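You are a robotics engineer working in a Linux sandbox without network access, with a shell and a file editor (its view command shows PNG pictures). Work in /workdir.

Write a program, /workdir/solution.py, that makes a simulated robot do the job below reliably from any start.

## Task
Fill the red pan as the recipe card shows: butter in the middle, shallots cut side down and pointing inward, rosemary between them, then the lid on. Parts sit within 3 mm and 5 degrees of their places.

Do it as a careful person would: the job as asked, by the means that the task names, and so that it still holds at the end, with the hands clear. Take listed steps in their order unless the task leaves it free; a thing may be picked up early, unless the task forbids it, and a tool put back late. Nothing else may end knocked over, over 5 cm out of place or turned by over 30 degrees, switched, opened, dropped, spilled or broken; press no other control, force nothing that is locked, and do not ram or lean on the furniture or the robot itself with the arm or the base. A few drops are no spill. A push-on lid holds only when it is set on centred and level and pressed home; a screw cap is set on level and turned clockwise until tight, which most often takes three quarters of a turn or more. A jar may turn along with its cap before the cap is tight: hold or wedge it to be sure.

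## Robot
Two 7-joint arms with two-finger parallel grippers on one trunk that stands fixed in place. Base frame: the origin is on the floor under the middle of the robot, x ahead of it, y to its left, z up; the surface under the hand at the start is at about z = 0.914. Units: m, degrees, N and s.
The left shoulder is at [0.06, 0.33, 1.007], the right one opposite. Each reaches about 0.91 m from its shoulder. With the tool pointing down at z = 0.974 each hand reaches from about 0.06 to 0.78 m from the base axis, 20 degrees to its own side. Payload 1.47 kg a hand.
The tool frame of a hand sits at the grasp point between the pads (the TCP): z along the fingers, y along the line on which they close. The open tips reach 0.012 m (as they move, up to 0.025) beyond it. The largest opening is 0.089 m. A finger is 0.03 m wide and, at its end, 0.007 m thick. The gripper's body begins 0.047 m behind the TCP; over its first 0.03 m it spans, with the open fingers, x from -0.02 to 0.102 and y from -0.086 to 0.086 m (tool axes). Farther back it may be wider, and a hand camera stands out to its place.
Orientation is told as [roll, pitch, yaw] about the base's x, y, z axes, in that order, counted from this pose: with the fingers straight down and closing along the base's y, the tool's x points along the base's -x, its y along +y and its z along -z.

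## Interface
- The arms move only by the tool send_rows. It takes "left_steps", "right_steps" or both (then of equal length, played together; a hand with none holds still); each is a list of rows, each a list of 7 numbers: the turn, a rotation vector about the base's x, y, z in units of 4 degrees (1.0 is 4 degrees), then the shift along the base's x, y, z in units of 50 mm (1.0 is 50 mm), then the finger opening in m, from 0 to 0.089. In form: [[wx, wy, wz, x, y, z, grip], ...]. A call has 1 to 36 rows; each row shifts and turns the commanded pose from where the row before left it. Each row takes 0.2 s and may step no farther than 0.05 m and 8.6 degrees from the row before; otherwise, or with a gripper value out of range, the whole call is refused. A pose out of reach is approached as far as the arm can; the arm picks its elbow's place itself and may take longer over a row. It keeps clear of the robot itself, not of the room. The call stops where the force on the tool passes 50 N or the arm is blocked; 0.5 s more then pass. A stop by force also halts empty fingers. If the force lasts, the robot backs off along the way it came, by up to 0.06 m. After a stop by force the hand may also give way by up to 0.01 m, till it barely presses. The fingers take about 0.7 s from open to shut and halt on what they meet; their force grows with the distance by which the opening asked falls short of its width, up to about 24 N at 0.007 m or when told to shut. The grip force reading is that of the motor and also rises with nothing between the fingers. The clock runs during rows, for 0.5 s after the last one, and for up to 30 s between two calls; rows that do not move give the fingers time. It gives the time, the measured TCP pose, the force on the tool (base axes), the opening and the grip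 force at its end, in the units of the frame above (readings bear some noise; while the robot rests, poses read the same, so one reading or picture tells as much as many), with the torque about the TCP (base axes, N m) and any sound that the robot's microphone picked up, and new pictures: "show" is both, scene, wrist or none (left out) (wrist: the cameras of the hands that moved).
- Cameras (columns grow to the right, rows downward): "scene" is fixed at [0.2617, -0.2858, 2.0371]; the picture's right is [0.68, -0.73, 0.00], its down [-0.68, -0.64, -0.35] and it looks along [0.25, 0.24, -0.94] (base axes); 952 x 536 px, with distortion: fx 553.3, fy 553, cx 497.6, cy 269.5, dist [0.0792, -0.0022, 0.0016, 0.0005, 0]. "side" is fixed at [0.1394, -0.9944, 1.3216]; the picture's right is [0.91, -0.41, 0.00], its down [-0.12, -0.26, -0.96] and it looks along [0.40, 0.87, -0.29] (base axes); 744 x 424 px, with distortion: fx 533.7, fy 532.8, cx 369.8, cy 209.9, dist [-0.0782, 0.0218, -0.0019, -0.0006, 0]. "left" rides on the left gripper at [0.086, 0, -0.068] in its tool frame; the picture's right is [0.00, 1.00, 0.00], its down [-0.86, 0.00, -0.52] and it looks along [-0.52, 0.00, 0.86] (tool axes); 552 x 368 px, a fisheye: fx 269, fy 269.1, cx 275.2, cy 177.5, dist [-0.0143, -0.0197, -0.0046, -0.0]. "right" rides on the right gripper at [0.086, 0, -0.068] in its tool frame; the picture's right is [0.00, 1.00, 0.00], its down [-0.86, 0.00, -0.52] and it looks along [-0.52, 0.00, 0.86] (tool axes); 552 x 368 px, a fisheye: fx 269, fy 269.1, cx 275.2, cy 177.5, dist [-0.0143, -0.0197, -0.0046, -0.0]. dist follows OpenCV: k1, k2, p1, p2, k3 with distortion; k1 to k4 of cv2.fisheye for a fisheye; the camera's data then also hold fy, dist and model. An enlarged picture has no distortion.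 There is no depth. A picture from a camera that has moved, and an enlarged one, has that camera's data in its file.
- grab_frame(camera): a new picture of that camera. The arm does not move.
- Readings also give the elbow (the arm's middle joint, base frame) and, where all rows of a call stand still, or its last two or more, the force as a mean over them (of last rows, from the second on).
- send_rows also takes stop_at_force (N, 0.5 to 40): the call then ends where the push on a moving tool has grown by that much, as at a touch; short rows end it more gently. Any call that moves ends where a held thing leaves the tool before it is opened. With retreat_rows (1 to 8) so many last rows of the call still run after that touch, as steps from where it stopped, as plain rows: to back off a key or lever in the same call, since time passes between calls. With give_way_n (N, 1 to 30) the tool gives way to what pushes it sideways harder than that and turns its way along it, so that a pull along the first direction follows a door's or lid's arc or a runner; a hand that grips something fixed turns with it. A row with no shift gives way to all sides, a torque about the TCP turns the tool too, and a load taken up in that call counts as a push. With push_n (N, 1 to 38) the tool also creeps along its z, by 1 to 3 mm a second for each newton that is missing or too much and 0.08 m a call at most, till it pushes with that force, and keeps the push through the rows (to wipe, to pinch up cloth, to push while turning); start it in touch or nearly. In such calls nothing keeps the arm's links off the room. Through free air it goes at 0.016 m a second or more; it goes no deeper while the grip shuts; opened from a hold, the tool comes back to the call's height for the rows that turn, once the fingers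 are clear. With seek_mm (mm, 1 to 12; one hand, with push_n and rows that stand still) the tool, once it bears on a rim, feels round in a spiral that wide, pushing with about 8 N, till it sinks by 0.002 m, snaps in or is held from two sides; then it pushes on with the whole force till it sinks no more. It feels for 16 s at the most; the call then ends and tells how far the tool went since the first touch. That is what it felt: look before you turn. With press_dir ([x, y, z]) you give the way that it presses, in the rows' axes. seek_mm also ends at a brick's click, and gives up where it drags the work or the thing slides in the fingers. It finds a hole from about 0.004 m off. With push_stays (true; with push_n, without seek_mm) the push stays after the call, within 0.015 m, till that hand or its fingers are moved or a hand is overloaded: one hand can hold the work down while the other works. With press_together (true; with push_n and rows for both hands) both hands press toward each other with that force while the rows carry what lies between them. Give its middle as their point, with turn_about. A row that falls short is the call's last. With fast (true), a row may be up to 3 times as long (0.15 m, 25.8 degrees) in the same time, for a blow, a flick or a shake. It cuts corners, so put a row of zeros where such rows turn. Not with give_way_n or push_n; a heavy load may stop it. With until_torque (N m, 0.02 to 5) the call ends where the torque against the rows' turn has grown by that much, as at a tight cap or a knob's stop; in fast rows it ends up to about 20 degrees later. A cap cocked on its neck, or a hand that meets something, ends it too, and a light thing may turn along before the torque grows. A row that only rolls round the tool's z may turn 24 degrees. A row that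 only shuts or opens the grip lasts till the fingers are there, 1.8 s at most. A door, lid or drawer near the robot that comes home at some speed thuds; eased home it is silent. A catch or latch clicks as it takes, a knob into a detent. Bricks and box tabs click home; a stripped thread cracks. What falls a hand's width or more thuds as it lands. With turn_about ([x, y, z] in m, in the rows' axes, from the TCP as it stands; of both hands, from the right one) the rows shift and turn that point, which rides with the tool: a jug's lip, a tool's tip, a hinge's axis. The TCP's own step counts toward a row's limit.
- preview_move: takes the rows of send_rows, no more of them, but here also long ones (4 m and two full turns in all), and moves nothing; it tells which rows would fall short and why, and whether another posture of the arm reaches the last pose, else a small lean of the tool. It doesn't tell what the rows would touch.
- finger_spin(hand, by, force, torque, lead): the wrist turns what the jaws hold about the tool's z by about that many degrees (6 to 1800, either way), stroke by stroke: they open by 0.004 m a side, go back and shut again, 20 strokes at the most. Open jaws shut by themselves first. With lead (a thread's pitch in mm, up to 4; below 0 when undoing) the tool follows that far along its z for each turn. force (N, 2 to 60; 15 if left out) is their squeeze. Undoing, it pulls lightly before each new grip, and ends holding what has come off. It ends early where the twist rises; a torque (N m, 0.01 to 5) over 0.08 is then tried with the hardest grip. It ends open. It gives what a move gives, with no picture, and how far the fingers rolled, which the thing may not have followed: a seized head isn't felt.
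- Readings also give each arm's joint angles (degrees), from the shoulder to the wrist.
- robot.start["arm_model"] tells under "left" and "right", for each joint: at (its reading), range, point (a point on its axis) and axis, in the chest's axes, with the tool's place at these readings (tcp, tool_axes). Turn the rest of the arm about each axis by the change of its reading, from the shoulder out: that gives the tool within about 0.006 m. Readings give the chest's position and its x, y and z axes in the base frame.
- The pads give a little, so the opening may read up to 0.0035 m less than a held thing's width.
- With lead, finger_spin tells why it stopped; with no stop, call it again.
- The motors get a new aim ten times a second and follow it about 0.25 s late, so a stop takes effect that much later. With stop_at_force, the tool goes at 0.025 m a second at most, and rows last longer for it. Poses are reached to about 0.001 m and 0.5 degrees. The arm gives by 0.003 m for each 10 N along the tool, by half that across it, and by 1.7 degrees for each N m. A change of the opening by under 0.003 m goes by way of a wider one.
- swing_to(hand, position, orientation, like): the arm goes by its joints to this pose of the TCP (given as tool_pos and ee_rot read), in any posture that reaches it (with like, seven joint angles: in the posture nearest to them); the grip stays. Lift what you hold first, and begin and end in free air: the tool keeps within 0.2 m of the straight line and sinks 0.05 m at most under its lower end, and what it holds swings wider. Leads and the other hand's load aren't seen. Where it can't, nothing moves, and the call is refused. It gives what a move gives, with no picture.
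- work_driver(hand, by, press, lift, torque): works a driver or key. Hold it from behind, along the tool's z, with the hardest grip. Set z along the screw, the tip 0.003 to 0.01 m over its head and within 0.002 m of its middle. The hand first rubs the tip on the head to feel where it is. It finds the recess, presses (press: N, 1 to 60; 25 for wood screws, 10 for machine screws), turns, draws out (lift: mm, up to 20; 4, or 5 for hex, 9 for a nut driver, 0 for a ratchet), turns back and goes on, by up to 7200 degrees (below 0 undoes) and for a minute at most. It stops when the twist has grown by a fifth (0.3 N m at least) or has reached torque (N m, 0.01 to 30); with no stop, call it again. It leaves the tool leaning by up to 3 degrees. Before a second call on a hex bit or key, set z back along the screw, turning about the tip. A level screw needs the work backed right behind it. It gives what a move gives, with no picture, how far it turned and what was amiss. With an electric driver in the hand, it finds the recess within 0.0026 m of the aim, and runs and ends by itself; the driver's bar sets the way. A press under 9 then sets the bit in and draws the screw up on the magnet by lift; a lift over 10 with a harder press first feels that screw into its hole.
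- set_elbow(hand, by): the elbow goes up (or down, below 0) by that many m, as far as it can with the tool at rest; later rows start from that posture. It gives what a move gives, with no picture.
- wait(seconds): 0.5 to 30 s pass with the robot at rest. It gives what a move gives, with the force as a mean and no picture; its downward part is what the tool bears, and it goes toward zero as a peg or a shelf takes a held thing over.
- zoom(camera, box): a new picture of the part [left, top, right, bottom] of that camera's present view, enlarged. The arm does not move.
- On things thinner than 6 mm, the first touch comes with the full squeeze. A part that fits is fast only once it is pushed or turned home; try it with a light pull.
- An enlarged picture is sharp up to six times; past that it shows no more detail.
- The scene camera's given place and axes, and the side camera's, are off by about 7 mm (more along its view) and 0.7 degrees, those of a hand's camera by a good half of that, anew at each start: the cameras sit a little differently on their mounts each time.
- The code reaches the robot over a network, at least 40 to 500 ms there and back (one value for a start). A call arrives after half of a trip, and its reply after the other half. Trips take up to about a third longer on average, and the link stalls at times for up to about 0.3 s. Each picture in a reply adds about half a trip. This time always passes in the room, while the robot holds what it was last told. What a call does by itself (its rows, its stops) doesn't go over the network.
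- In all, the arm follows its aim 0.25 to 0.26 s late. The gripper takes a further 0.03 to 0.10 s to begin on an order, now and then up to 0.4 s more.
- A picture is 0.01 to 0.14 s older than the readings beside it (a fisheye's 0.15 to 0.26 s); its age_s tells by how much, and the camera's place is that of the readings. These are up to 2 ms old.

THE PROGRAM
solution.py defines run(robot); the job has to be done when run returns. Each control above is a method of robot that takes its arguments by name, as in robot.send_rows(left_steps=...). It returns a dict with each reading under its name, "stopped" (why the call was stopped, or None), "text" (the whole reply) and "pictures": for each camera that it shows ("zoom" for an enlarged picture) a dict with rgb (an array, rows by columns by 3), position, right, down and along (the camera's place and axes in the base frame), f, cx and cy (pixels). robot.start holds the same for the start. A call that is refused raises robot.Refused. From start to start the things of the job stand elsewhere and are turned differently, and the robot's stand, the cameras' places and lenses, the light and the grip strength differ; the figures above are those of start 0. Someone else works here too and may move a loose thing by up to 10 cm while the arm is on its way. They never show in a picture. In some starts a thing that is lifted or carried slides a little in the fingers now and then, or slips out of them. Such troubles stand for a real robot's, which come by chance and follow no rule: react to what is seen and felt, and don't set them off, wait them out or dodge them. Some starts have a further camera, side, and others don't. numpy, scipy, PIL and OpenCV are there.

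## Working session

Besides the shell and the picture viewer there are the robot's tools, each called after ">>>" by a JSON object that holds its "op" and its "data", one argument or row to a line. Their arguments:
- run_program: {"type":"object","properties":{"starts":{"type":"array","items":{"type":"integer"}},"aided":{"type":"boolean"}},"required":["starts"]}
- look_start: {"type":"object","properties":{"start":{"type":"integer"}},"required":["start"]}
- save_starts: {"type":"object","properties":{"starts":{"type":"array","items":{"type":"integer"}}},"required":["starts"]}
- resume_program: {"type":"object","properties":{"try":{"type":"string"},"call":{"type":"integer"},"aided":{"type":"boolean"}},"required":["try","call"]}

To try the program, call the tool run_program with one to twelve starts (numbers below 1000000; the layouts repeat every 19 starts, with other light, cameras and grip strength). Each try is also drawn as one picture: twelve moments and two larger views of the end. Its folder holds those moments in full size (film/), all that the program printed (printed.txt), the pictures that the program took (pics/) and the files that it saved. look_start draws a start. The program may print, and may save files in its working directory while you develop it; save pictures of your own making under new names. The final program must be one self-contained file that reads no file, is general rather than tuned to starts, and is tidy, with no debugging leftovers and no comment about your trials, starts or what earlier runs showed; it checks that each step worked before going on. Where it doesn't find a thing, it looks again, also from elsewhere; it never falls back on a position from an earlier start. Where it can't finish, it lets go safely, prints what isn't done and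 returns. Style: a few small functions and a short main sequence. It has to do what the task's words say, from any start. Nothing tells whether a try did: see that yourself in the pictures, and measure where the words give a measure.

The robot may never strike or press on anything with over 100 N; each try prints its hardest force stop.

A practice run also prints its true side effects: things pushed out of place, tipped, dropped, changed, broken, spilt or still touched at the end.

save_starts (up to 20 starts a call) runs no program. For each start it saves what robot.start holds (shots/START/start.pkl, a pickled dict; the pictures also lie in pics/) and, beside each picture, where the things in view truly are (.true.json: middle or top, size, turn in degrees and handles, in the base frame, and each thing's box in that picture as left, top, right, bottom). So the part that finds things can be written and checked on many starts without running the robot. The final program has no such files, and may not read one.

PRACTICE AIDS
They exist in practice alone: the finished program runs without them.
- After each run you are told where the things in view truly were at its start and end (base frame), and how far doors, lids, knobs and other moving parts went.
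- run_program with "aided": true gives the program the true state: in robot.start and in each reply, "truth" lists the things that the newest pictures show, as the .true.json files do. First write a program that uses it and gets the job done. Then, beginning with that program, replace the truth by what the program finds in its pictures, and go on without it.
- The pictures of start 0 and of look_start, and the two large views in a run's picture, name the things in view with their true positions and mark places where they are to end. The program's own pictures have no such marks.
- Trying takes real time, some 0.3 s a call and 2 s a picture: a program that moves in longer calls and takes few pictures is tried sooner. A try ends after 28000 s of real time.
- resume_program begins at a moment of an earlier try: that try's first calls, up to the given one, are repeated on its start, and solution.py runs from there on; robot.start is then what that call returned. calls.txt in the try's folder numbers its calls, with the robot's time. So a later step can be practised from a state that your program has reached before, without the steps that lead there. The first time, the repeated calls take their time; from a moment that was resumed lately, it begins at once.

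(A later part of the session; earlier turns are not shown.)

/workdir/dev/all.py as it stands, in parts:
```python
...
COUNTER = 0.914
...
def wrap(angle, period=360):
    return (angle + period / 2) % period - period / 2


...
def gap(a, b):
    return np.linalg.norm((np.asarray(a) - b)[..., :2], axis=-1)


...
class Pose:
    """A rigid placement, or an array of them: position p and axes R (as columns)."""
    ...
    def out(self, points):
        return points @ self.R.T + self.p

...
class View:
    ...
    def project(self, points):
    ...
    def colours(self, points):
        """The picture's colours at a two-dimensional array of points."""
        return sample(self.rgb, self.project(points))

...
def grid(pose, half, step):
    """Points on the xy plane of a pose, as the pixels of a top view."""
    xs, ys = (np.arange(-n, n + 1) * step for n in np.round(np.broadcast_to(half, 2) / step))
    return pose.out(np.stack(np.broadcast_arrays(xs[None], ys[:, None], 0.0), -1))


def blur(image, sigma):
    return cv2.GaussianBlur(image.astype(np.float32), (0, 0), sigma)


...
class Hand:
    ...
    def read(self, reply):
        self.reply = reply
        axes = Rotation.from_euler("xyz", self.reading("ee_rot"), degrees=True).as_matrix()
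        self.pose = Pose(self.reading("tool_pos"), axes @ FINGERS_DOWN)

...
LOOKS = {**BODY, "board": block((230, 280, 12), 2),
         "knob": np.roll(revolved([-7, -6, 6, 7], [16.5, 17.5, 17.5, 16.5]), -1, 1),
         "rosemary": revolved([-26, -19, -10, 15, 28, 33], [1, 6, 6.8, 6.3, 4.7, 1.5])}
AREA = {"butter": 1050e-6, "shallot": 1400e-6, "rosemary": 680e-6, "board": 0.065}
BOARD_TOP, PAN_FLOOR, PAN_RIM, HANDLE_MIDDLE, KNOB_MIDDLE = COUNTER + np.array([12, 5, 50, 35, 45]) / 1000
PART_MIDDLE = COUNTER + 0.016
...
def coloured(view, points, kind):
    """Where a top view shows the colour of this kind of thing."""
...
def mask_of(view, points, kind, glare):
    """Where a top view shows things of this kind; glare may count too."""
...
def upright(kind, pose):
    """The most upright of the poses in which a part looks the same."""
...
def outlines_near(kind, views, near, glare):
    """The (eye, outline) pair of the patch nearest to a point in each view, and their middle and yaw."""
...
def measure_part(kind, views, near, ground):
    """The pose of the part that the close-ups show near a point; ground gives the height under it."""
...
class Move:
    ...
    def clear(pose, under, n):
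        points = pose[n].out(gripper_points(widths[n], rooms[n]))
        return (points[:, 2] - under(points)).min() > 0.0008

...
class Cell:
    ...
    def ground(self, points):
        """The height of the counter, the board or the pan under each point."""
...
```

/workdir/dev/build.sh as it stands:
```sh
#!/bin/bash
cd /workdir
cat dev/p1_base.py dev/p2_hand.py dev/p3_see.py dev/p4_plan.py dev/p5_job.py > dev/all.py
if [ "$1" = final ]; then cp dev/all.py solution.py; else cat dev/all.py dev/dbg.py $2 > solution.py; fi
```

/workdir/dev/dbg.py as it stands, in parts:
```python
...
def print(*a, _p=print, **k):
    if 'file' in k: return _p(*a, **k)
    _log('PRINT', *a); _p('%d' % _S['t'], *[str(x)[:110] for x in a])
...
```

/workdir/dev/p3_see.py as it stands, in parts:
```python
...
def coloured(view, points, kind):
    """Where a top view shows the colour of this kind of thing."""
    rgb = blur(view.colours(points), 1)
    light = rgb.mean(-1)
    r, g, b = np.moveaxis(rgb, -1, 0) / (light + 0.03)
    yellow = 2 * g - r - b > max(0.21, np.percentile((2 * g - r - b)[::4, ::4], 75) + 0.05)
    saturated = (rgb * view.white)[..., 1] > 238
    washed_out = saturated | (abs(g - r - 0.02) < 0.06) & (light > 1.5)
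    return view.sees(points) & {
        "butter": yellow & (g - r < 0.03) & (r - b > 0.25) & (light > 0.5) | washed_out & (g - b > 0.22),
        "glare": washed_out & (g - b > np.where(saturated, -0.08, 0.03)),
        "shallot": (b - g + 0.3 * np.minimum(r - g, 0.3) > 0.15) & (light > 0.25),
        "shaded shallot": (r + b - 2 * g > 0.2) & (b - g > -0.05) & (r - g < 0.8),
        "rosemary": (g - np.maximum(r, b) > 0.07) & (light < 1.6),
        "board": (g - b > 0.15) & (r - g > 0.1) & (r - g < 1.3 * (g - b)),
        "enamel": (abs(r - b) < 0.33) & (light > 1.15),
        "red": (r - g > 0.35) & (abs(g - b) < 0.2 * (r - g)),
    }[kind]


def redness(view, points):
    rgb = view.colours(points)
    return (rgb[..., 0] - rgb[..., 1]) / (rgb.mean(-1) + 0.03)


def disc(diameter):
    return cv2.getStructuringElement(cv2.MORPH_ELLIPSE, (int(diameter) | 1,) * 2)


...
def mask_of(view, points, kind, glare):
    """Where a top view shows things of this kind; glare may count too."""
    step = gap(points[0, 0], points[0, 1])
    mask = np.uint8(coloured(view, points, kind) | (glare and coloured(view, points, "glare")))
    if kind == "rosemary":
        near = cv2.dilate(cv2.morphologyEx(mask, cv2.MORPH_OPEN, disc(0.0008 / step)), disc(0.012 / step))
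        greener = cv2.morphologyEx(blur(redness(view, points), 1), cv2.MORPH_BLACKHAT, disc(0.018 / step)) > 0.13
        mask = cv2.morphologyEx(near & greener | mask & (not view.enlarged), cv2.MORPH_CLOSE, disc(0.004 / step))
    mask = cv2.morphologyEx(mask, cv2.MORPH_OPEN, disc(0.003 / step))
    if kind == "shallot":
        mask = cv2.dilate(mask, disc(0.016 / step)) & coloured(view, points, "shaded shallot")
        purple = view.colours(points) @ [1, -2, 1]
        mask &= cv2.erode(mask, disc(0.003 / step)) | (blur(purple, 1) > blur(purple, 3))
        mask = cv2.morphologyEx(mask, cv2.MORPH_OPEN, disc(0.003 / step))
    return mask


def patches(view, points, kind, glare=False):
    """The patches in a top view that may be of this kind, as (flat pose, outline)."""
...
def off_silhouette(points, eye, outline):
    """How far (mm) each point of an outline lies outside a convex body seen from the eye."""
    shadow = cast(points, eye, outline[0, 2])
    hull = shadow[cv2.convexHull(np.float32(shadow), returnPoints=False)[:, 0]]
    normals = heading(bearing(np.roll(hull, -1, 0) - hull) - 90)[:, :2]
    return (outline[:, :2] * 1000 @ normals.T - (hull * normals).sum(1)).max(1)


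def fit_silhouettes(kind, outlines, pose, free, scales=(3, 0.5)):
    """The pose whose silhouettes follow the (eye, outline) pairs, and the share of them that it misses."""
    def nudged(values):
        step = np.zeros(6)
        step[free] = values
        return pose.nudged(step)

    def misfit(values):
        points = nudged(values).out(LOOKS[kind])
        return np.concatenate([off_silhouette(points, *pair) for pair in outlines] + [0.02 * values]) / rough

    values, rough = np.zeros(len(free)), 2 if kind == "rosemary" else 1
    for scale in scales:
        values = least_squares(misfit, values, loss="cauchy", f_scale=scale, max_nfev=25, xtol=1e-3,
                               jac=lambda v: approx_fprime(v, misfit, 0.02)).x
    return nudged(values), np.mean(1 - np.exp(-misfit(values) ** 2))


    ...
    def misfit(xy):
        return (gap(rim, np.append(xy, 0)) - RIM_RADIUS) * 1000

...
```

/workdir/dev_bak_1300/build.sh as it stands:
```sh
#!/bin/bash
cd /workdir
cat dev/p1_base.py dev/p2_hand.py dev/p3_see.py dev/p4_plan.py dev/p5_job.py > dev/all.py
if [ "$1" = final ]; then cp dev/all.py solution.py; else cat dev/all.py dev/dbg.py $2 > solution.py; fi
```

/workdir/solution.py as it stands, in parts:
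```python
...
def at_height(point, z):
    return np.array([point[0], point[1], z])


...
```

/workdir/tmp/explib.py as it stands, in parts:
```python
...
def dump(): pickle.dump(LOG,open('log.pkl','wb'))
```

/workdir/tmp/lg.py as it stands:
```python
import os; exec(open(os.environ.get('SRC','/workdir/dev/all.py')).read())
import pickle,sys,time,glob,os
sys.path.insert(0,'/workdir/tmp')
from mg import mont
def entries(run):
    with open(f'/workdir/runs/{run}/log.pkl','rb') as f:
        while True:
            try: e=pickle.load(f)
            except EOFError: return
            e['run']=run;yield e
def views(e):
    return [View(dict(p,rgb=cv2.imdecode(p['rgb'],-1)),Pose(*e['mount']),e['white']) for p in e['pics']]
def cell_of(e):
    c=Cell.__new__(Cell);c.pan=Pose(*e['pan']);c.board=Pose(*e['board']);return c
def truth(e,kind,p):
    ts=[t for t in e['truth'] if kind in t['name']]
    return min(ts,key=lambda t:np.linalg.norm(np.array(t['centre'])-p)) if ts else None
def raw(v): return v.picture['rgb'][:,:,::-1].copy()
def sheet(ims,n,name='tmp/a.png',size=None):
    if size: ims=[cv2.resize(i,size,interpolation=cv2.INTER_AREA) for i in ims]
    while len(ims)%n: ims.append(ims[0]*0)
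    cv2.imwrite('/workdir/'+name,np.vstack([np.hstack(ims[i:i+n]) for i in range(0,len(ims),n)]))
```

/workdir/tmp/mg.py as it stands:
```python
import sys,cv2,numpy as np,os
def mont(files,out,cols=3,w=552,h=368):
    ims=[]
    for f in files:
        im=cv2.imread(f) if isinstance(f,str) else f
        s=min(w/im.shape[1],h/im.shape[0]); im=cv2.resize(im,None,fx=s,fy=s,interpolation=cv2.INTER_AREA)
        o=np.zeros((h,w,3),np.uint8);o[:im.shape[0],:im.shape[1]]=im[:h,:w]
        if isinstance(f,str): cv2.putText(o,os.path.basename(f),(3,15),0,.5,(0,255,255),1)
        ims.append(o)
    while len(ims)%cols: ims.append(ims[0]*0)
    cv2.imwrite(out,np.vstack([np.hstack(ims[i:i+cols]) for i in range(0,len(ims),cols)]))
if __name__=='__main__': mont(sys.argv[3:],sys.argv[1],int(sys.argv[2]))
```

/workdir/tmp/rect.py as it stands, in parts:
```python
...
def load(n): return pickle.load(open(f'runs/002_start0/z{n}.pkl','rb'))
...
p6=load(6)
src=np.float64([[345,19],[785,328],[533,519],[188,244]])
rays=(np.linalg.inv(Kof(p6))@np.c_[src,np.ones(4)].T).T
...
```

```bash
cd /workdir; cat > tmp/n3.py <<'E'
# show looks: run, list of call numbers
exec(open('/workdir/tmp/lg.py').read())
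run=sys.argv[1]; ns=list(map(int,sys.argv[2:])); ims=[]
for e in entries(run):
    if e['tag']!='look' or e['n'] not in ns: continue
    c=cell_of(e); vs=views(e); near=np.array(e['point']); k=e['kind']; t=truth(e,k,near)
    print(e['n'],k,near.round(4),t['centre'],t['yaw'],t['tilt'])
    try:
        pose=measure_part(k,vs[2:],near,c.ground); print('  ',np.round((pose.p-t['centre'])*1e3,1),'yaw %.0f tilt %.0f/%d'%(wrap(pose.yaw-t['yaw']),pose.tilt,t['tilt']))
    except Trouble as tr: pose=None; print('  ',tr)
    try: outs=outlines_near(k,vs[2:],near,False)[0]
    except Trouble: outs=[(0,np.zeros((0,3)))]*2
    for v,(eye,o) in zip(vs[2:],outs):
        im=raw(v)
        if pose: cv2.polylines(im,[cv2.convexHull(np.int32(v.project(pose.out(LOOKS[k]))))],True,(255,255,0),1)
        for p in v.project(o): cv2.circle(im,tuple(np.int32(p)),2,(0,0,255),-1)
        ims.append(im)
sheet(ims,4,size=(380,380))
E
python tmp/n3.py 026_start82 682 948; cp tmp/a.png tmp/b.png; python tmp/n3.py 026_start92 430 740
```

```text
682 rosemary [ 0.5788 -0.0888  0.93  ] [0.577, -0.095, 0.927] 23.0 90
   the pictures of the rosemary do not agree
948 rosemary [ 0.5794 -0.0891  0.93  ] [0.577, -0.094, 0.927] 23.0 90
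   the pictures of the rosemary do not agree
430 shallot [ 0.4191 -0.0498  0.93  ] [0.423, -0.051, 0.927] 10.0 138
   [ 0.4 -0.2  1.5] yaw -0 tilt 135/138
740 shallot [ 0.4117 -0.0581  0.93  ] [0.407, -0.06, 0.927] 12.0 138
   [ 0.1 -0.4  1. ] yaw -1 tilt 135/138
```

View /workdir/tmp/b.png

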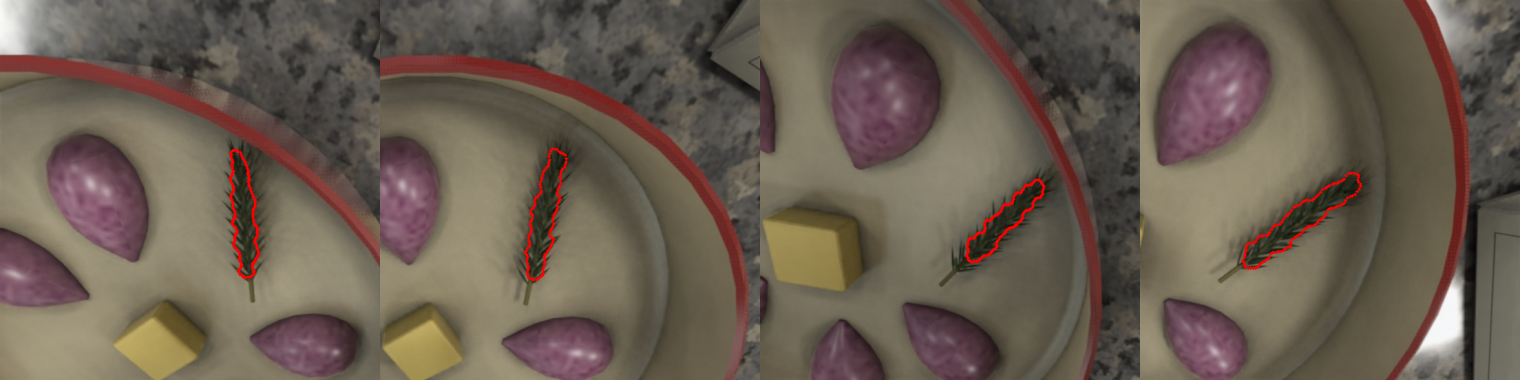

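View /workdir/tmp/a.png

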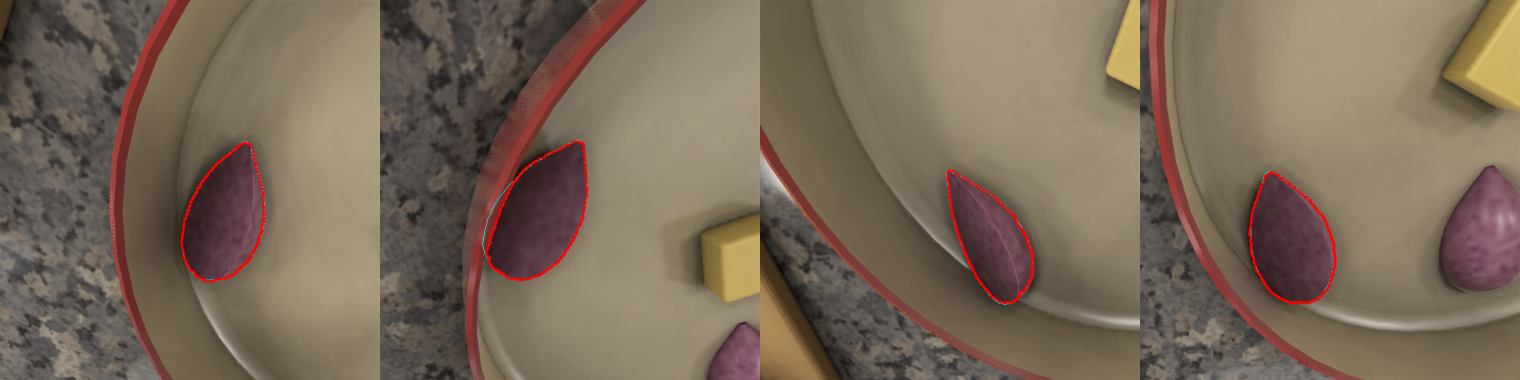

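```bash
cd /workdir; cat > tmp/n4.py <<'E'
exec(open('/workdir/tmp/lg.py').read())
run='026_start82'; ims=[]
P=np.array([0.577,-0.094,PART_MIDDLE])
for e in entries(run):
    if e['tag']=='sweep' and e['n'] in (882,) or e['tag']=='look' and e['n']==682:
        for v in views(e):
            step=0.0003 if v.enlarged else 0.001
            pts=grid(Pose(P),0.075,step)
            rgb=blur(v.colours(pts),1); light=rgb.mean(-1); r,g,b=np.moveaxis(rgb,-1,0)/(light+.03)
            m=mask_of(v,pts,'rosemary',False); col=coloured(v,pts,'rosemary')
            print(v.enlarged,'area',m.sum()*step**2/AREA['rosemary'],'col',col.sum()*step**2/AREA['rosemary'],'light',np.percentile(light,[1,5,50]).round(2),'green',np.percentile(g-np.maximum(r,b),[97,99,99.8]).round(3),v.white.round(0))
            row=[np.uint8(np.clip(v.colours(pts)[...,::-1]*110,0,255)),cv2.cvtColor(np.uint8(np.clip((g-np.maximum(r,b))*1000+100,0,255)),cv2.COLOR_GRAY2BGR),cv2.cvtColor(m*155+np.uint8(col)*100,cv2.COLOR_GRAY2BGR)]
            ims.append(np.vstack([cv2.resize(i,(170,170),interpolation=cv2.INTER_AREA) for i in row]))
sheet(ims,9)
E
python tmp/n4.py
cat > tmp/n5.py <<'E'
exec(open('/workdir/tmp/lg.py').read())
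print(open('/workdir/tmp/fake.py').read())
E
cat tmp/fake.py
```

```text
False area 0.35 col 0.35 light [0.46 0.62 1.03] green [0.005 0.071 0.113] [90. 87. 82.]
False area 0.3558823529411764 col 0.3558823529411764 light [0.56 0.77 1.16] green [0.009 0.072 0.108] [90. 87. 82.]
True area 0.5554852941176469 col 0.4071176470588234 light [0.48 0.64 1.15] green [0.005 0.093 0.205] [90. 87. 82.]
True area 0.6153088235294116 col 0.4277647058823529 light [0.46 0.67 1.11] green [0.008 0.099 0.217] [90. 87. 82.]
False area 0.2941176470588235 col 0.2955882352941176 light [0.56 0.71 1.09] green [0.014 0.063 0.11 ] [90. 87. 82.]
False area 0.3617647058823529 col 0.363235294117647 light [0.56 0.82 1.28] green [0.01  0.074 0.121] [90. 87. 82.]
False area 0.1764705882352941 col 0.18088235294117644 light [0.6  0.82 1.38] green [0.064 0.095 0.103] [90. 87. 82.]
False area 0.2941176470588235 col 0.3014705882352941 light [0.61 0.85 1.13] green [0.031 0.064 0.104] [90. 87. 82.]
False area 0.1691176470588235 col 0.1764705882352941 light [0.59 0.75 1.22] green [0.015 0.05  0.095] [90. 87. 82.]
exec(open('/workdir/dev/all.py').read())
import time,pickle,sys
sys.path.insert(0,'/workdir/tmp')
from lay import things
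class Fake:
    def __init__(s,n): s.start=pickle.load(open(f'/workdir/shots/{n}/start.pkl','rb'))
    def preview_move(s,**k): return {'text':'ok'}
def make(n):
    c=Cell(Fake(n));T=things(n)
    t=[t for t in T if 'enamel' in t['name']][0];c.pan=Pose.flat(at_height(np.array(t['centre'])-.0725*heading(t['yaw']),PAN_FLOOR),t['yaw'])
    t=[t for t in T if 'bamboo' in t['name']][0];c.board=Pose.flat(t['centre'],t['yaw'])
    c.helper,c.cook=c.hands
    for t in T:
        k=t['name'].split()[0]
        if k not in BODY: continue
        p=np.array(t['centre']);P=Pose.flat(p,t['yaw'])
        l=c.board.into(p);e=np.abs(l[:2])-[.115,.14];ax=e.argmax();out=c.board.R[:,ax]*np.sign(l[ax])
        if k=='rosemary':
            pit=np.degrees(np.arcsin(max(0,t['foot_top_z'][1]-t['foot_top_z'][0]-.0225*(t['tilt']%90==45)-.016*(t['tilt']%90!=45))/.072))
            if pit>2: P=Pose(p,P.R@turn([0,pit*np.sign(P.R[:,0]@out),0]))
        elif t['tilt']>2:
            R=turn(np.cross(UP,out)*t['tilt']);best=min(np.arange(0,360,1.),key=lambda y:abs(wrap(bearing((R@turn(y*UP))[:,0])-t['yaw'])));P=Pose(p,R@turn(best*UP))
            if t['tilt']==90: P=Pose(p,turn(t['yaw']*UP)@turn([90,0,0]))
        if P.tilt<1: P=resting(k,at_height(p,BOARD_TOP if p[2]>.93 else COUNTER),t['yaw'])
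        c.parts.append(Part(k,P))
    return c
```

View /workdir/tmp/a.png

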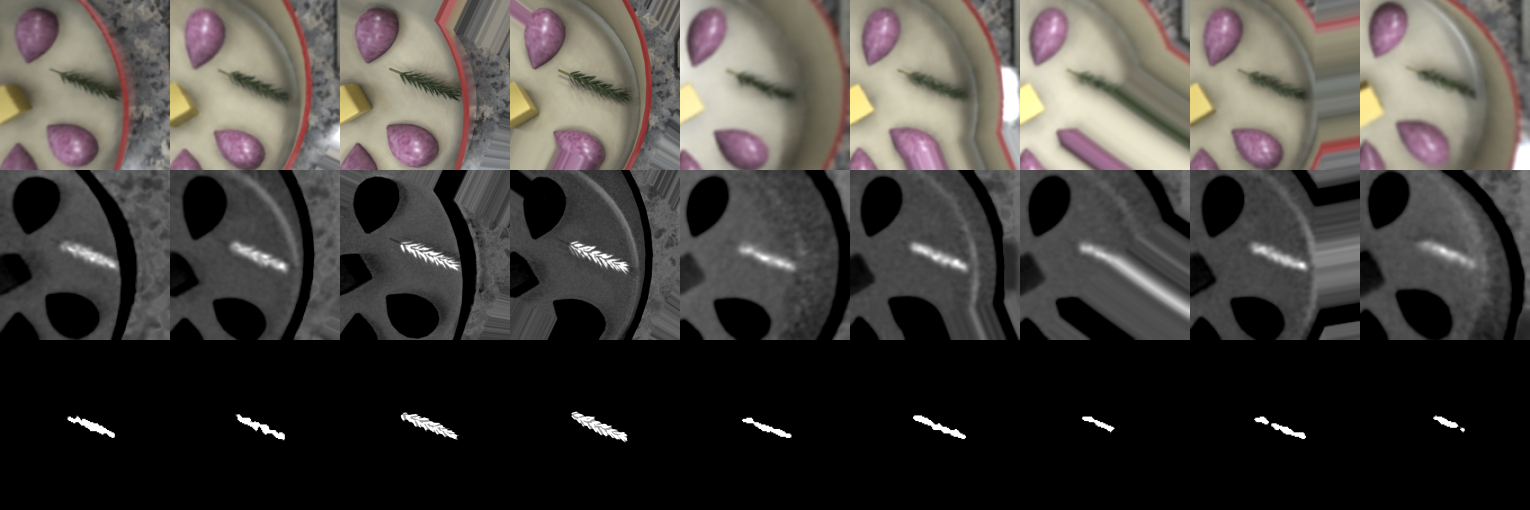

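```bash
cd /workdir; cat > tmp/n6.py <<'E'
exec(open('/workdir/tmp/lg.py').read())
out={'rosemary':[],'survey':[]}
for run in ['012_start23','012_start32','013_start32','013_start35']+[os.path.basename(r) for r in sorted(glob.glob('/workdir/runs/026*'))]:
    es=list(entries(run))
    ls=[e for e in es if e['tag']=='look' and e['kind']=='rosemary']
    if run.startswith('013'): ls=ls[::3]
    if run=='026_start82': ls=ls[:14]
    out['rosemary']+=ls
    sw=[e for e in es if e['tag']=='sweep']
    pairs=[(a,b) for a,b in zip(sw,sw[1:]) if not(a['hand']==b['hand'] or gap(b['point'],b['pan'][0])>.01 or gap(a['point'],a['pan'][0])<.15)]
    out['survey']+=pairs[:1]+(pairs[4:8] if run=='026_start82' else [])
    print(run,len(ls),len(pairs))
for k in out: pickle.dump(out[k],open(f'/workdir/tmp/set_{k}.pkl','wb'))
E
python tmp/n6.py
cat > tmp/n7.py <<'E'
exec(open('/workdir/tmp/lg.py').read())
SAT=float(sys.argv[1])
def dull(e):
    vs=views(e)
    for v in vs: m=v.rgb.mean(-1,keepdims=True); v.rgb=np.ascontiguousarray(m+(v.rgb-m)*SAT)
    return vs
_fs=fit_silhouettes; M=[]
def fit_silhouettes(*a,**k):
    o=_fs(*a,**k); M.append(o[1]); return o
R={}
for e in pickle.load(open('/workdir/tmp/set_rosemary.pkl','rb')):
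    vs=dull(e); c=cell_of(e); near=np.array(e['point']); t=truth(e,'rosemary',near); M.clear()
    if gap(t['centre'],near)>.03: continue
    g={PAN_FLOOR:'pan',BOARD_TOP:'board',COUNTER:'counter'}.get(float(c.ground(np.array(t['centre']))),'?')
    try: p=measure_part('rosemary',vs[2:],near,c.ground)
    except Trouble as x: print(e['run'],e['n'],g,x,np.round(M,2)); continue
    d=(p.p-t['centre'])*1000; dy=wrap(p.yaw-t['yaw']); m=min(M)
    flat=t['tilt']%45==0
    R.setdefault(g,[]).append((m,*p.R.T@d,dy))
    if np.linalg.norm(d)>3 or abs(dy)>3 or flat!=(p.tilt<1) or m>.36: print(e['run'],e['n'],g,np.round(p.R.T@d,1),'yaw %.1f tilt %.0f/%d missed %.2f'%(dy,p.tilt,t['tilt'],m))
for g,x in R.items(): x=np.array(x); print(g,len(x),'mean',x.mean(0).round(2),'std',x.std(0).round(2),'max missed %.2f'%x[:,0].max())
E
export OMP_NUM_THREADS=1
time (python tmp/n7.py 1 > tmp/o1.txt 2>&1 & python tmp/n7.py 0.75 > tmp/o2.txt 2>&1 & wait); cat tmp/o1.txt; echo; cat tmp/o2.txt
```

```text
012_start23 3 1
012_start32 4 1
013_start32 4 1
013_start35 4 1
026_start76 7 6
026_start77 11 4
026_start82 14 21
026_start83 10 7
026_start89 11 10
026_start91 9 6
026_start92 0 30
026_start94 8 10
026_start82 682 pan the pictures of the rosemary do not agree [0.43 0.49 0.52 0.52]
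026_start82 712 counter [ 1.6 -0.5 -2.9] yaw -0.5 tilt 19/112 missed 0.29
026_start82 948 pan the pictures of the rosemary do not agree [0.51 0.46 0.52]
026_start82 1032 pan the pictures of the rosemary do not agree [0.52 0.47 0.48]
026_start82 1067 pan the pictures of the rosemary do not agree [0.43 0.49 0.51]
counter 13 mean [ 0.11  0.45  0.   -0.16 -0.11] std [0.05 0.58 0.39 0.87 0.4 ] max missed 0.29
board 38 mean [0.14 0.44 0.06 0.   0.14] std [0.07 0.5  0.41 0.   0.51] max missed 0.35
pan 29 mean [ 0.13  0.55 -0.04  0.    0.11] std [0.01 0.36 0.38 0.   0.37] max missed 0.14

013_start35 207 board [-2.4  1.5  0. ] yaw -1.9 tilt 0/90 missed 0.36
026_start82 682 pan the pictures of the rosemary do not agree [0.49 0.54 0.53 0.54]
026_start82 712 counter the pictures of the rosemary do not agree [0.39 0.4  0.44 0.47]
026_start82 774 board the pictures of the rosemary do not agree [0.47 0.43 0.47]
026_start82 948 pan the pictures of the rosemary do not agree [0.55 0.51 0.56]
026_start82 1032 pan the pictures of the rosemary do not agree [0.59 0.56 0.54]
026_start82 1067 pan the pictures of the rosemary do not agree [0.59 0.52 0.52]
026_start83 915 board [-0.4  0.   0. ] yaw -0.0 tilt 0/90 missed 0.36
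026_start89 1062 board [-3.4  1.3 -6.6] yaw -2.4 tilt 10/90 missed 0.34
counter 12 mean [ 0.13  0.28  0.06 -0.07  0.04] std [0.02 0.49 0.39 0.39 0.33] max missed 0.17
board 37 mean [ 0.16  0.34  0.14 -0.18  0.02] std [0.08 0.88 0.46 1.07 0.75] max missed 0.36
pan 29 mean [ 0.17  0.53 -0.06  0.    0.1 ] std [0.01 0.36 0.38 0.   0.38] max missed 0.19
real	1m9.058s
user	2m6.641s
sys	0m2.303s
```

```bash
cd /workdir; python - <<'E'
p='dev/p3_see.py'; s=open(p).read()
old='''        greener = cv2.morphologyEx(blur(redness(view, points), 1), cv2.MORPH_BLACKHAT, disc(0.018 / step)) > 0.13
'''
new='''        contrast = cv2.morphologyEx(blur(redness(view, points), 1), cv2.MORPH_BLACKHAT, disc(0.018 / step))
        greener = contrast > np.clip(0.45 * cv2.dilate(blur(contrast, 0.001 / step), disc(0.012 / step)), 0.06, 0.13)
'''
assert old in s
s=s.replace(old,new)
s=s.replace('''(g - np.maximum(r, b) > 0.07) & (light < 1.6)''','''(g - np.maximum(r, b) > 0.06) & (light < 1.6)''')
open(p,'w').write(s)
E
bash dev/build.sh x; cp tmp/final_v2.py solution.py
cat > tmp/n8.py <<'E'
exec(open('/workdir/tmp/lg.py').read())
SAT=float(sys.argv[1]); kind=sys.argv[2]
def dull(e):
    vs=views(e)
    for v in vs: m=v.rgb.mean(-1,keepdims=True); v.rgb=np.ascontiguousarray(m+(v.rgb-m)*SAT)
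    return vs
for a,b in pickle.load(open('/workdir/tmp/set_survey.pkl','rb')):
    vs=dull(a)+dull(b); c=cell_of(b)
    ts=list({tuple(t['centre']):t for t in a['truth']+b['truth'] if kind in t['name']}.values())
    points=grid(Pose(at_height((c.pan.p+c.board.p)/2,PART_MIDDLE)),0.5,0.001)
    found=[(v,p) for v in vs for p,_ in patches(v,points,kind)]
    votes=[len({v for v,p in found if gap(p.p,t['centre'])<.02}) for t in ts]
    false=[(v,p) for v,p in found if all(gap(p.p,t['centre'])>.035 for t in ts)]
    worst=max([(len({v for v,q in false if gap(p.p,q.p)<.014}),p.p[:2].round(2).tolist()) for _,p in false],default=0)
    print(b['run'],b['n'],votes,'false',len(false),worst,flush=True)
E
export OMP_NUM_THREADS=1
python tmp/n7.py 1 > tmp/o1.txt 2>&1 & python tmp/n7.py 0.75 > tmp/o2.txt 2>&1 & wait; cat tmp/o1.txt; echo; cat tmp/o2.txt
python tmp/n8.py 1 rosemary > tmp/o1.txt 2>&1 & SRC=/workdir/tmp/final_v2.py python tmp/n8.py 1 rosemary > tmp/o2.txt 2>&1 & wait; paste tmp/o1.txt tmp/o2.txt | expand -t 60
```

```text
026_start82 682 pan [-3.2  0.1 -4. ] yaw 0.2 tilt 4/90 missed 0.44
026_start82 948 pan the pictures of the rosemary do not agree [0.43 0.4  0.45]
026_start82 1032 pan [-5.2  0.3 -5.4] yaw -1.5 tilt 5/90 missed 0.35
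026_start82 1067 pan the pictures of the rosemary do not agree [0.44 0.42 0.47]
counter 13 mean [ 0.11  0.44  0.02 -0.1  -0.11] std [0.04 0.54 0.38 0.68 0.4 ] max missed 0.26
board 38 mean [0.14 0.44 0.06 0.   0.14] std [0.07 0.5  0.4  0.   0.51] max missed 0.35
pan 31 mean [ 0.14  0.24 -0.02 -0.3   0.06] std [0.07 1.24 0.37 1.16 0.46] max missed 0.44

013_start35 207 board [-1.5  0.9  0. ] yaw -1.1 tilt 0/90 missed 0.36
026_start77 614 counter [-1.6  0.9 -3. ] yaw -1.3 tilt 0/7 missed 0.13
026_start82 682 pan the pictures of the rosemary do not agree [0.49 0.44 0.48]
026_start82 774 board the pictures of the rosemary do not agree [0.45 0.41 0.47]
026_start82 948 pan the pictures of the rosemary do not agree [0.44 0.4  0.46]
026_start82 1032 pan the pictures of the rosemary do not agree [0.36 0.41 0.46]
026_start82 1067 pan the pictures of the rosemary do not agree [0.44 0.42 0.47]
026_start89 1062 board [-2.8  0.8 -6. ] yaw -0.9 tilt 8/90 missed 0.31
counter 13 mean [ 0.13  0.32  0.09 -0.42 -0.21] std [0.05 0.73 0.44 1.   0.45] max missed 0.28
board 37 mean [ 0.15  0.38  0.11 -0.16  0.09] std [0.07 0.74 0.4  0.98 0.6 ] max missed 0.36
pan 29 mean [ 0.16  0.51 -0.04  0.    0.07] std [0.01 0.36 0.38 0.   0.37] max missed 0.18
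012_start23 30 [7, 6] false 0 0                             012_start23 30 [7, 6] false 0 0
012_start32 30 [6, 4] false 0 0                             012_start32 30 [6, 4] false 0 0
013_start32 30 [6, 4] false 0 0                             013_start32 30 [6, 4] false 0 0
013_start35 30 [7, 5] false 0 0                             013_start35 30 [7, 5] false 0 0
026_start76 30 [6, 7] false 0 0                             026_start76 30 [6, 7] false 0 0
026_start77 30 [6, 6] false 0 0                             026_start77 30 [6, 6] false 0 0
026_start82 30 [4, 7] false 0 0                             026_start82 30 [4, 7] false 0 0
026_start82 676 [6, 7] false 0 0                            026_start82 676 [6, 3] false 0 0
026_start82 706 [6, 4] false 0 0                            026_start82 706 [6, 1] false 0 0
026_start82 882 [7, 5] false 0 0                            026_start82 882 [7, 1] false 0 0
026_start82 942 [7, 7] false 0 0                            026_start82 942 [7, 3] false 0 0
026_start83 30 [5, 7] false 0 0                             026_start83 30 [5, 7] false 0 0
026_start89 30 [7, 4] false 0 0                             026_start89 30 [7, 4] false 0 0
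026_start91 30 [7, 7] false 0 0                             026_start91 30 [7, 7] false 0 0
026_start92 30 [7, 5] false 0 0                             026_start92 30 [7, 5] false 0 0
026_start94 30 [7, 5] false 0 0                             026_start94 30 [7, 5] false 0 0
```

```bash
cd /workdir; cp dev/p3_see.py tmp/p3_a.py; python - <<'E'
p='dev/p3_see.py'; s=open(p).read()
old=s[s.index('    def misfit(values):\n        points = nudged'):s.index('    for scale in scales:\n        values = least')]
new='''    def misfit(values):
        points = nudged(values).out(LOOKS[kind])
        offsets = [off_silhouette(points, *pair) for pair in outlines]
        if kind == "rosemary":
            offsets = [(offset - np.clip(offset.mean(), -2.5, 0)) / 2 for offset in offsets]
        return np.concatenate(offsets + [0.02 * values])

    values = np.zeros(len(free))
'''
s=s.replace(old,new); open(p,'w').write(s)
E
bash dev/build.sh x; cp tmp/final_v2.py solution.py
export OMP_NUM_THREADS=1
python tmp/n7.py 1 > tmp/o1.txt 2>&1 & python tmp/n7.py 0.75 > tmp/o2.txt 2>&1 & wait; cat tmp/o1.txt; echo; cat tmp/o2.txt
```

```text
026_start83 1008 counter [-1.1 -0.6  2. ] yaw -9.6 tilt 0/25 missed 0.07
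counter 13 mean [ 0.09  0.19 -0.05  0.2  -0.77] std [0.02 0.61 0.42 0.79 2.58] max missed 0.15
board 38 mean [0.1  0.3  0.06 0.   0.15] std [0.02 0.62 0.4  0.   0.49] max missed 0.14
pan 33 mean [ 0.08  0.17 -0.06  0.   -0.01] std [0.01 0.55 0.38 0.   0.44] max missed 0.12

026_start83 1008 counter [-1.2 -0.6  2. ] yaw -9.6 tilt 0/25 missed 0.07
counter 13 mean [ 0.09  0.12 -0.06  0.19 -0.77] std [0.02 0.6  0.41 0.82 2.57] max missed 0.16
board 38 mean [0.1  0.25 0.06 0.   0.15] std [0.02 0.63 0.41 0.   0.5 ] max missed 0.14
pan 33 mean [ 0.08  0.09 -0.05  0.   -0.04] std [0.01 0.52 0.38 0.   0.43] max missed 0.12
```

```bash
cd /workdir; python tmp/n3.py 026_start83 1008; grep -n -A8 '#1008' runs/026_start83/log.txt | cut -c1-200; cat > tmp/n9.py <<'E'
exec(open('/workdir/tmp/lg.py').read())
_fs=fit_silhouettes
def fit_silhouettes(*a,**k):
    o=_fs(*a,**k); print(len(a[3]),o[0].p.round(4),'yaw %.1f tilt %.1f'%(o[0].yaw,upright('rosemary',o[0]).tilt),round(o[1],3)); return o
for e in pickle.load(open('/workdir/tmp/set_rosemary.pkl','rb')):
    if e['run']=='026_start83' and e['n']==1008:
        c=cell_of(e); measure_part('rosemary',views(e)[2:],e['point'],c.ground)
E
python tmp/n9.py
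```

```text
1008 rosemary [0.4185 0.1608 0.93  ] [0.422, 0.159, 0.932] 159.0 25
   [ 1.2 -0.   2. ] yaw -10 tilt 0/25
294:2126.9 #1008 inspect rosemary [0.4222, 0.1587, 0.9318] 158.4 tilt 22 roll 0 err [0.2, -0.3, -0.2] yaw -0.6 tilt 22/25
295-2133.6 #1011 CARRY Lr~ lean 12/10 twist 4/55 spin 0 pitch -10 roll 0 at [0.7, 0.0, -3.9] w 16/28 goal [0.5018, 0.0671, 0.934] -155.9
296-2150.9 #1021   took left p[0.4179, 0.1603, 0.9527] tw4 lean12 j7 -4 w16.4 g13.3 F[-0.1, -0.1, -0.3] d[-0.0, -0.1, -0.2] r[-0.0, -0.1, 0.3]
297-2154.2 #1022   over left p[0.5053, 0.0682, 1.017] tw54 lean10 j7 54 w16.4 g12.9 F[1.2, -0.2, 1.0]
298-2161.5 #1025   stopped send_rows stopped in row 8 (left hand): the force on the tool changed by as much as was asked; the commanded pose now lies on the row's line, as far along as th
299-2161.5 #1025   down left p[0.5049, 0.0685, 0.9552] tw55 lean10 j7 54 w16.4 g12.5 F[0.2, -0.2, 0.5] d[-0.3, -0.1, -0.0] r[0.1, -0.3, 0.1]
300-2177.9 #1035 inspect rosemary [0.5025, 0.0667, 0.934] -156.0 tilt 0 roll 0 err [0.5, -0.3, 0.0] yaw -1.0 tilt 0/0
301-2177.9 #1036 CARRY Rr> lean 0/0 twist -18/-18 spin 0 pitch 0 roll 0 at [0.0, 0.0, -6.5] w 16/28 goal [0.6678, -0.1609, 0.927] 177.7
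302-2198.7 #1047   took right p[0.5022, 0.067, 0.953] tw-18 lean0 j7 22 w16.1 g13.1 F[-0.1, -0.4, -0.6] d[-0.3, 0.3, 0.0] r[0.0, -0.1, 0.2]
6 [0.4225 0.1588 0.9324] yaw 157.4 tilt 20.0 0.072
6 [0.4163 0.1613 0.9297] yaw -22.4 tilt 20.8 0.139
3 [0.4226 0.1542 0.922 ] yaw 149.7 tilt 0.0 0.216
3 [0.4232 0.159  0.934 ] yaw 149.4 tilt 0.0 0.142
```

View /workdir/tmp/a.png

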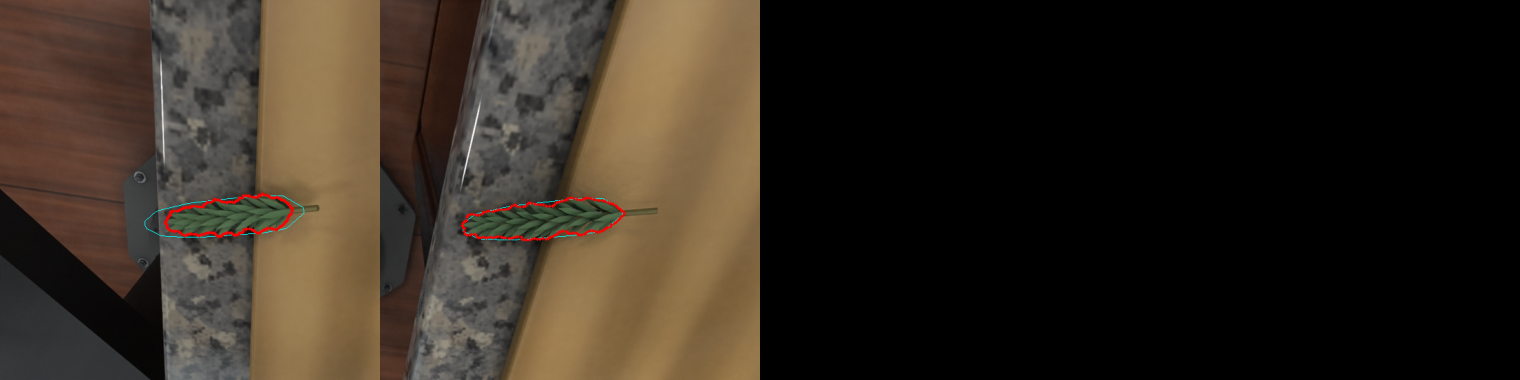

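```bash
cd /workdir; cat > tmp/n9.py <<'E'
exec(open('/workdir/tmp/lg.py').read())
SAT=float(sys.argv[1])
def dull(e):
    vs=views(e)
    for v in vs: m=v.rgb.mean(-1,keepdims=True); v.rgb=np.ascontiguousarray(m+(v.rgb-m)*SAT)
    return vs
_fs=fit_silhouettes; M=[]
def fit_silhouettes(*a,**k):
    o=_fs(*a,**k); M.append((len(a[3]),o[1],o[0])); return o
F=[];T=[]
for e in pickle.load(open('/workdir/tmp/set_rosemary.pkl','rb')):
    c=cell_of(e); M.clear(); t=truth(e,'rosemary',e['point'])
    if gap(t['centre'],e['point'])>.03: continue
    measure_part('rosemary',dull(e)[2:],e['point'],c.ground)
    free=min(m for n,m,p in M if n==6); ly=[(round(m-free,3),round(free,2),bool(abs(p.p[2]-.008-c.ground(p.p))<.001)) for n,m,p in M if n==3]
    if t['tilt']%45==0: F.append(min(ly)[0])
    else: T.append((t['tilt'],ly))
print('flat',np.sort(F)[-8:]); print(*T,sep='\n')
E
export OMP_NUM_THREADS=1
python tmp/n9.py 1 > tmp/o1.txt 2>&1 & python tmp/n9.py 0.75 > tmp/o2.txt 2>&1 & wait; sed 's/np.float64//g' tmp/o1.txt; echo; sed 's/np.float64//g' tmp/o2.txt
```

```text
flat [0.014 0.014 0.016 0.017 0.017 0.019 0.02  0.026]
(7, [((0.111), (0.08), True), ((0.392), (0.08), False)])
(16, [((0.204), (0.09), True), ((0.187), (0.09), False)])
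(112, [((0.139), (0.15), True), ((0.222), (0.15), False)])
(25, [((0.144), (0.07), True), ((0.07), (0.07), False)])
(19, [((0.36), (0.08), True), ((0.254), (0.08), False)])

flat [0.013 0.013 0.016 0.018 0.019 0.019 0.02  0.028]
(7, [((0.115), (0.08), True), ((0.388), (0.08), False)])
(16, [((0.203), (0.1), True), ((0.188), (0.1), False)])
(112, [((0.119), (0.16), True), ((0.223), (0.16), False)])
(25, [((0.136), (0.07), True), ((0.067), (0.07), False)])
(19, [((0.351), (0.08), True), ((0.258), (0.08), False)])
```

```bash
cd /workdir; sed -i 's|np.clip(offset.mean(), -2.5, 0)) / 2 for|np.clip(offset.mean(), -2.5, 0)) / 1.4 for|' dev/p3_see.py; bash dev/build.sh x; cp tmp/final_v2.py solution.py
export OMP_NUM_THREADS=1
python tmp/n7.py 1 > tmp/o1.txt 2>&1 & python tmp/n7.py 0.75 > tmp/o2.txt 2>&1 & wait; cat tmp/o1.txt; echo; cat tmp/o2.txt
for s in 77 83 89 91 94; do echo == $s; grep -B2 -A1 'no way\|NUDGE' runs/026_start$s/log.txt | grep 'inspect\|no way\|NUDGE' | cut -c1-150; done
```

```text
counter 13 mean [ 0.15  0.19 -0.01  0.08 -0.15] std [0.03 0.54 0.39 0.59 0.59] max missed 0.25
board 38 mean [0.17 0.26 0.05 0.   0.18] std [0.03 0.63 0.4  0.   0.51] max missed 0.24
pan 33 mean [ 0.14  0.12 -0.06  0.    0.01] std [0.02 0.54 0.39 0.   0.43] max missed 0.22

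counter 13 mean [ 0.15  0.11 -0.02  0.08 -0.17] std [0.04 0.53 0.38 0.63 0.63] max missed 0.26
board 38 mean [0.17 0.21 0.06 0.   0.17] std [0.03 0.63 0.41 0.   0.51] max missed 0.24
pan 33 mean [ 0.14  0.04 -0.05  0.   -0.03] std [0.02 0.51 0.38 0.   0.42] max missed 0.22
== 77
 423.7 #165 inspect shallot [0.3215, 0.1521, 0.9235] 82.2 tilt 0 roll 0 err [-0.5, 0.1, 0.5] yaw -0.8 tilt 0/0
 434.6 #167 NUDGE [0.3495, 0.1491, 0.9526] [0.3275, 0.1491, 0.9526]
== 83
1784.5 #808 NUDGE [0.463, 0.0686, 0.9526] [0.485, 0.0686, 0.9526]
== 89
 337.9 #118 inspect shallot [0.6928, 0.0858, 0.9235] -88.3 tilt 0 roll 0 err [-0.2, -0.2, 0.5] yaw -0.3 tilt 0/0
 337.9 #118 NUDGE [0.6639, 0.0888, 0.9526] [0.6859, 0.0888, 0.9526]
 959.8 #387 inspect shallot [0.4764, -0.0339, 0.923] 4.5 tilt 139 roll 0 err [0.4, 0.1, 1.0] yaw -0.5 tilt 139/138
 959.8 #387 PRINT shallot: there is no way to move the shallot; looking again
1567.8 #639 inspect shallot [0.4755, -0.0346, 0.9222] 4.7 tilt 138 roll 0 err [-0.5, -0.6, 0.2] yaw -0.3 tilt 138/138
1567.8 #639 PRINT shallot: there is no way to move the shallot; looking again
1637.2 #663 NUDGE [0.4829, 0.0059, 0.9526] [0.4772, -0.0154, 0.9526]
1689.5 #674 inspect shallot [0.4761, -0.0341, 0.9229] 3.5 tilt 139 roll 0 err [0.1, -0.1, 0.9] yaw -0.5 tilt 139/138
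1689.5 #674 PRINT shallot: there is no way to move the shallot; looking again
1795.4 #704 inspect shallot [0.4756, -0.0346, 0.9226] 4.0 tilt 137 roll 0 err [-0.4, -0.6, 0.6] yaw -0.0 tilt 137/138
1795.4 #704 PRINT shallot: there is no way to move the shallot; looking again
2202.2 #854 NUDGE [0.4764, 0.1341, 0.9526] [0.4984, 0.1341, 0.9526]
2525.5 #1018 NUDGE [0.4769, 0.11, 0.9526] [0.4989, 0.11, 0.9526]
== 91
1187.9 #588 NUDGE [0.4933, 0.1279, 0.9526] [0.5153, 0.1279, 0.9526]
== 94
 599.3 #275 inspect shallot [0.4456, -0.0923, 0.9283] 27.5 tilt 150 roll 0 err [0.6, -0.3, 1.3] yaw -0.5 tilt 150/152
 599.3 #275 PRINT shallot: there is no way to move the shallot; looking again
 702.4 #305 inspect shallot [0.4453, -0.0917, 0.928] 28.1 tilt 152 roll 0 err [0.3, 0.3, 1.0] yaw 0.1 tilt 152/152
 702.4 #305 PRINT shallot: there is no way to move the shallot; looking again
 799.4 #335 inspect shallot [0.4452, -0.0924, 0.9282] 27.3 tilt 150 roll 0 err [0.2, -0.4, 1.2] yaw -0.7 tilt 150/152
 799.4 #335 PRINT shallot: there is no way to move the shallot; looking again
1329.2 #571 inspect shallot [0.4455, -0.0922, 0.9284] 27.4 tilt 150 roll 0 err [0.5, -0.2, 1.4] yaw -0.6 tilt 150/152
1329.2 #571 PRINT shallot: there is no way to move the shallot; looking again
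1443.8 #611 inspect shallot [0.4456, -0.0924, 0.9282] 27.5 tilt 150 roll 0 err [0.6, -0.4, 1.2] yaw -0.5 tilt 150/152
1443.8 #611 PRINT shallot: there is no way to move the shallot; looking again
1503.1 #635 NUDGE [0.4631, -0.064, 0.9576] [0.4574, -0.0853, 0.9576]
1549.2 #646 inspect shallot [0.4429, -0.094, 0.9283] 22.0 tilt 137 roll 0 err [0.9, -0.0, 1.3] yaw 0.0 tilt 137/138
1549.2 #646 NUDGE [0.4147, -0.1191, 0.9651] [0.4338, -0.1081, 0.9651]
```

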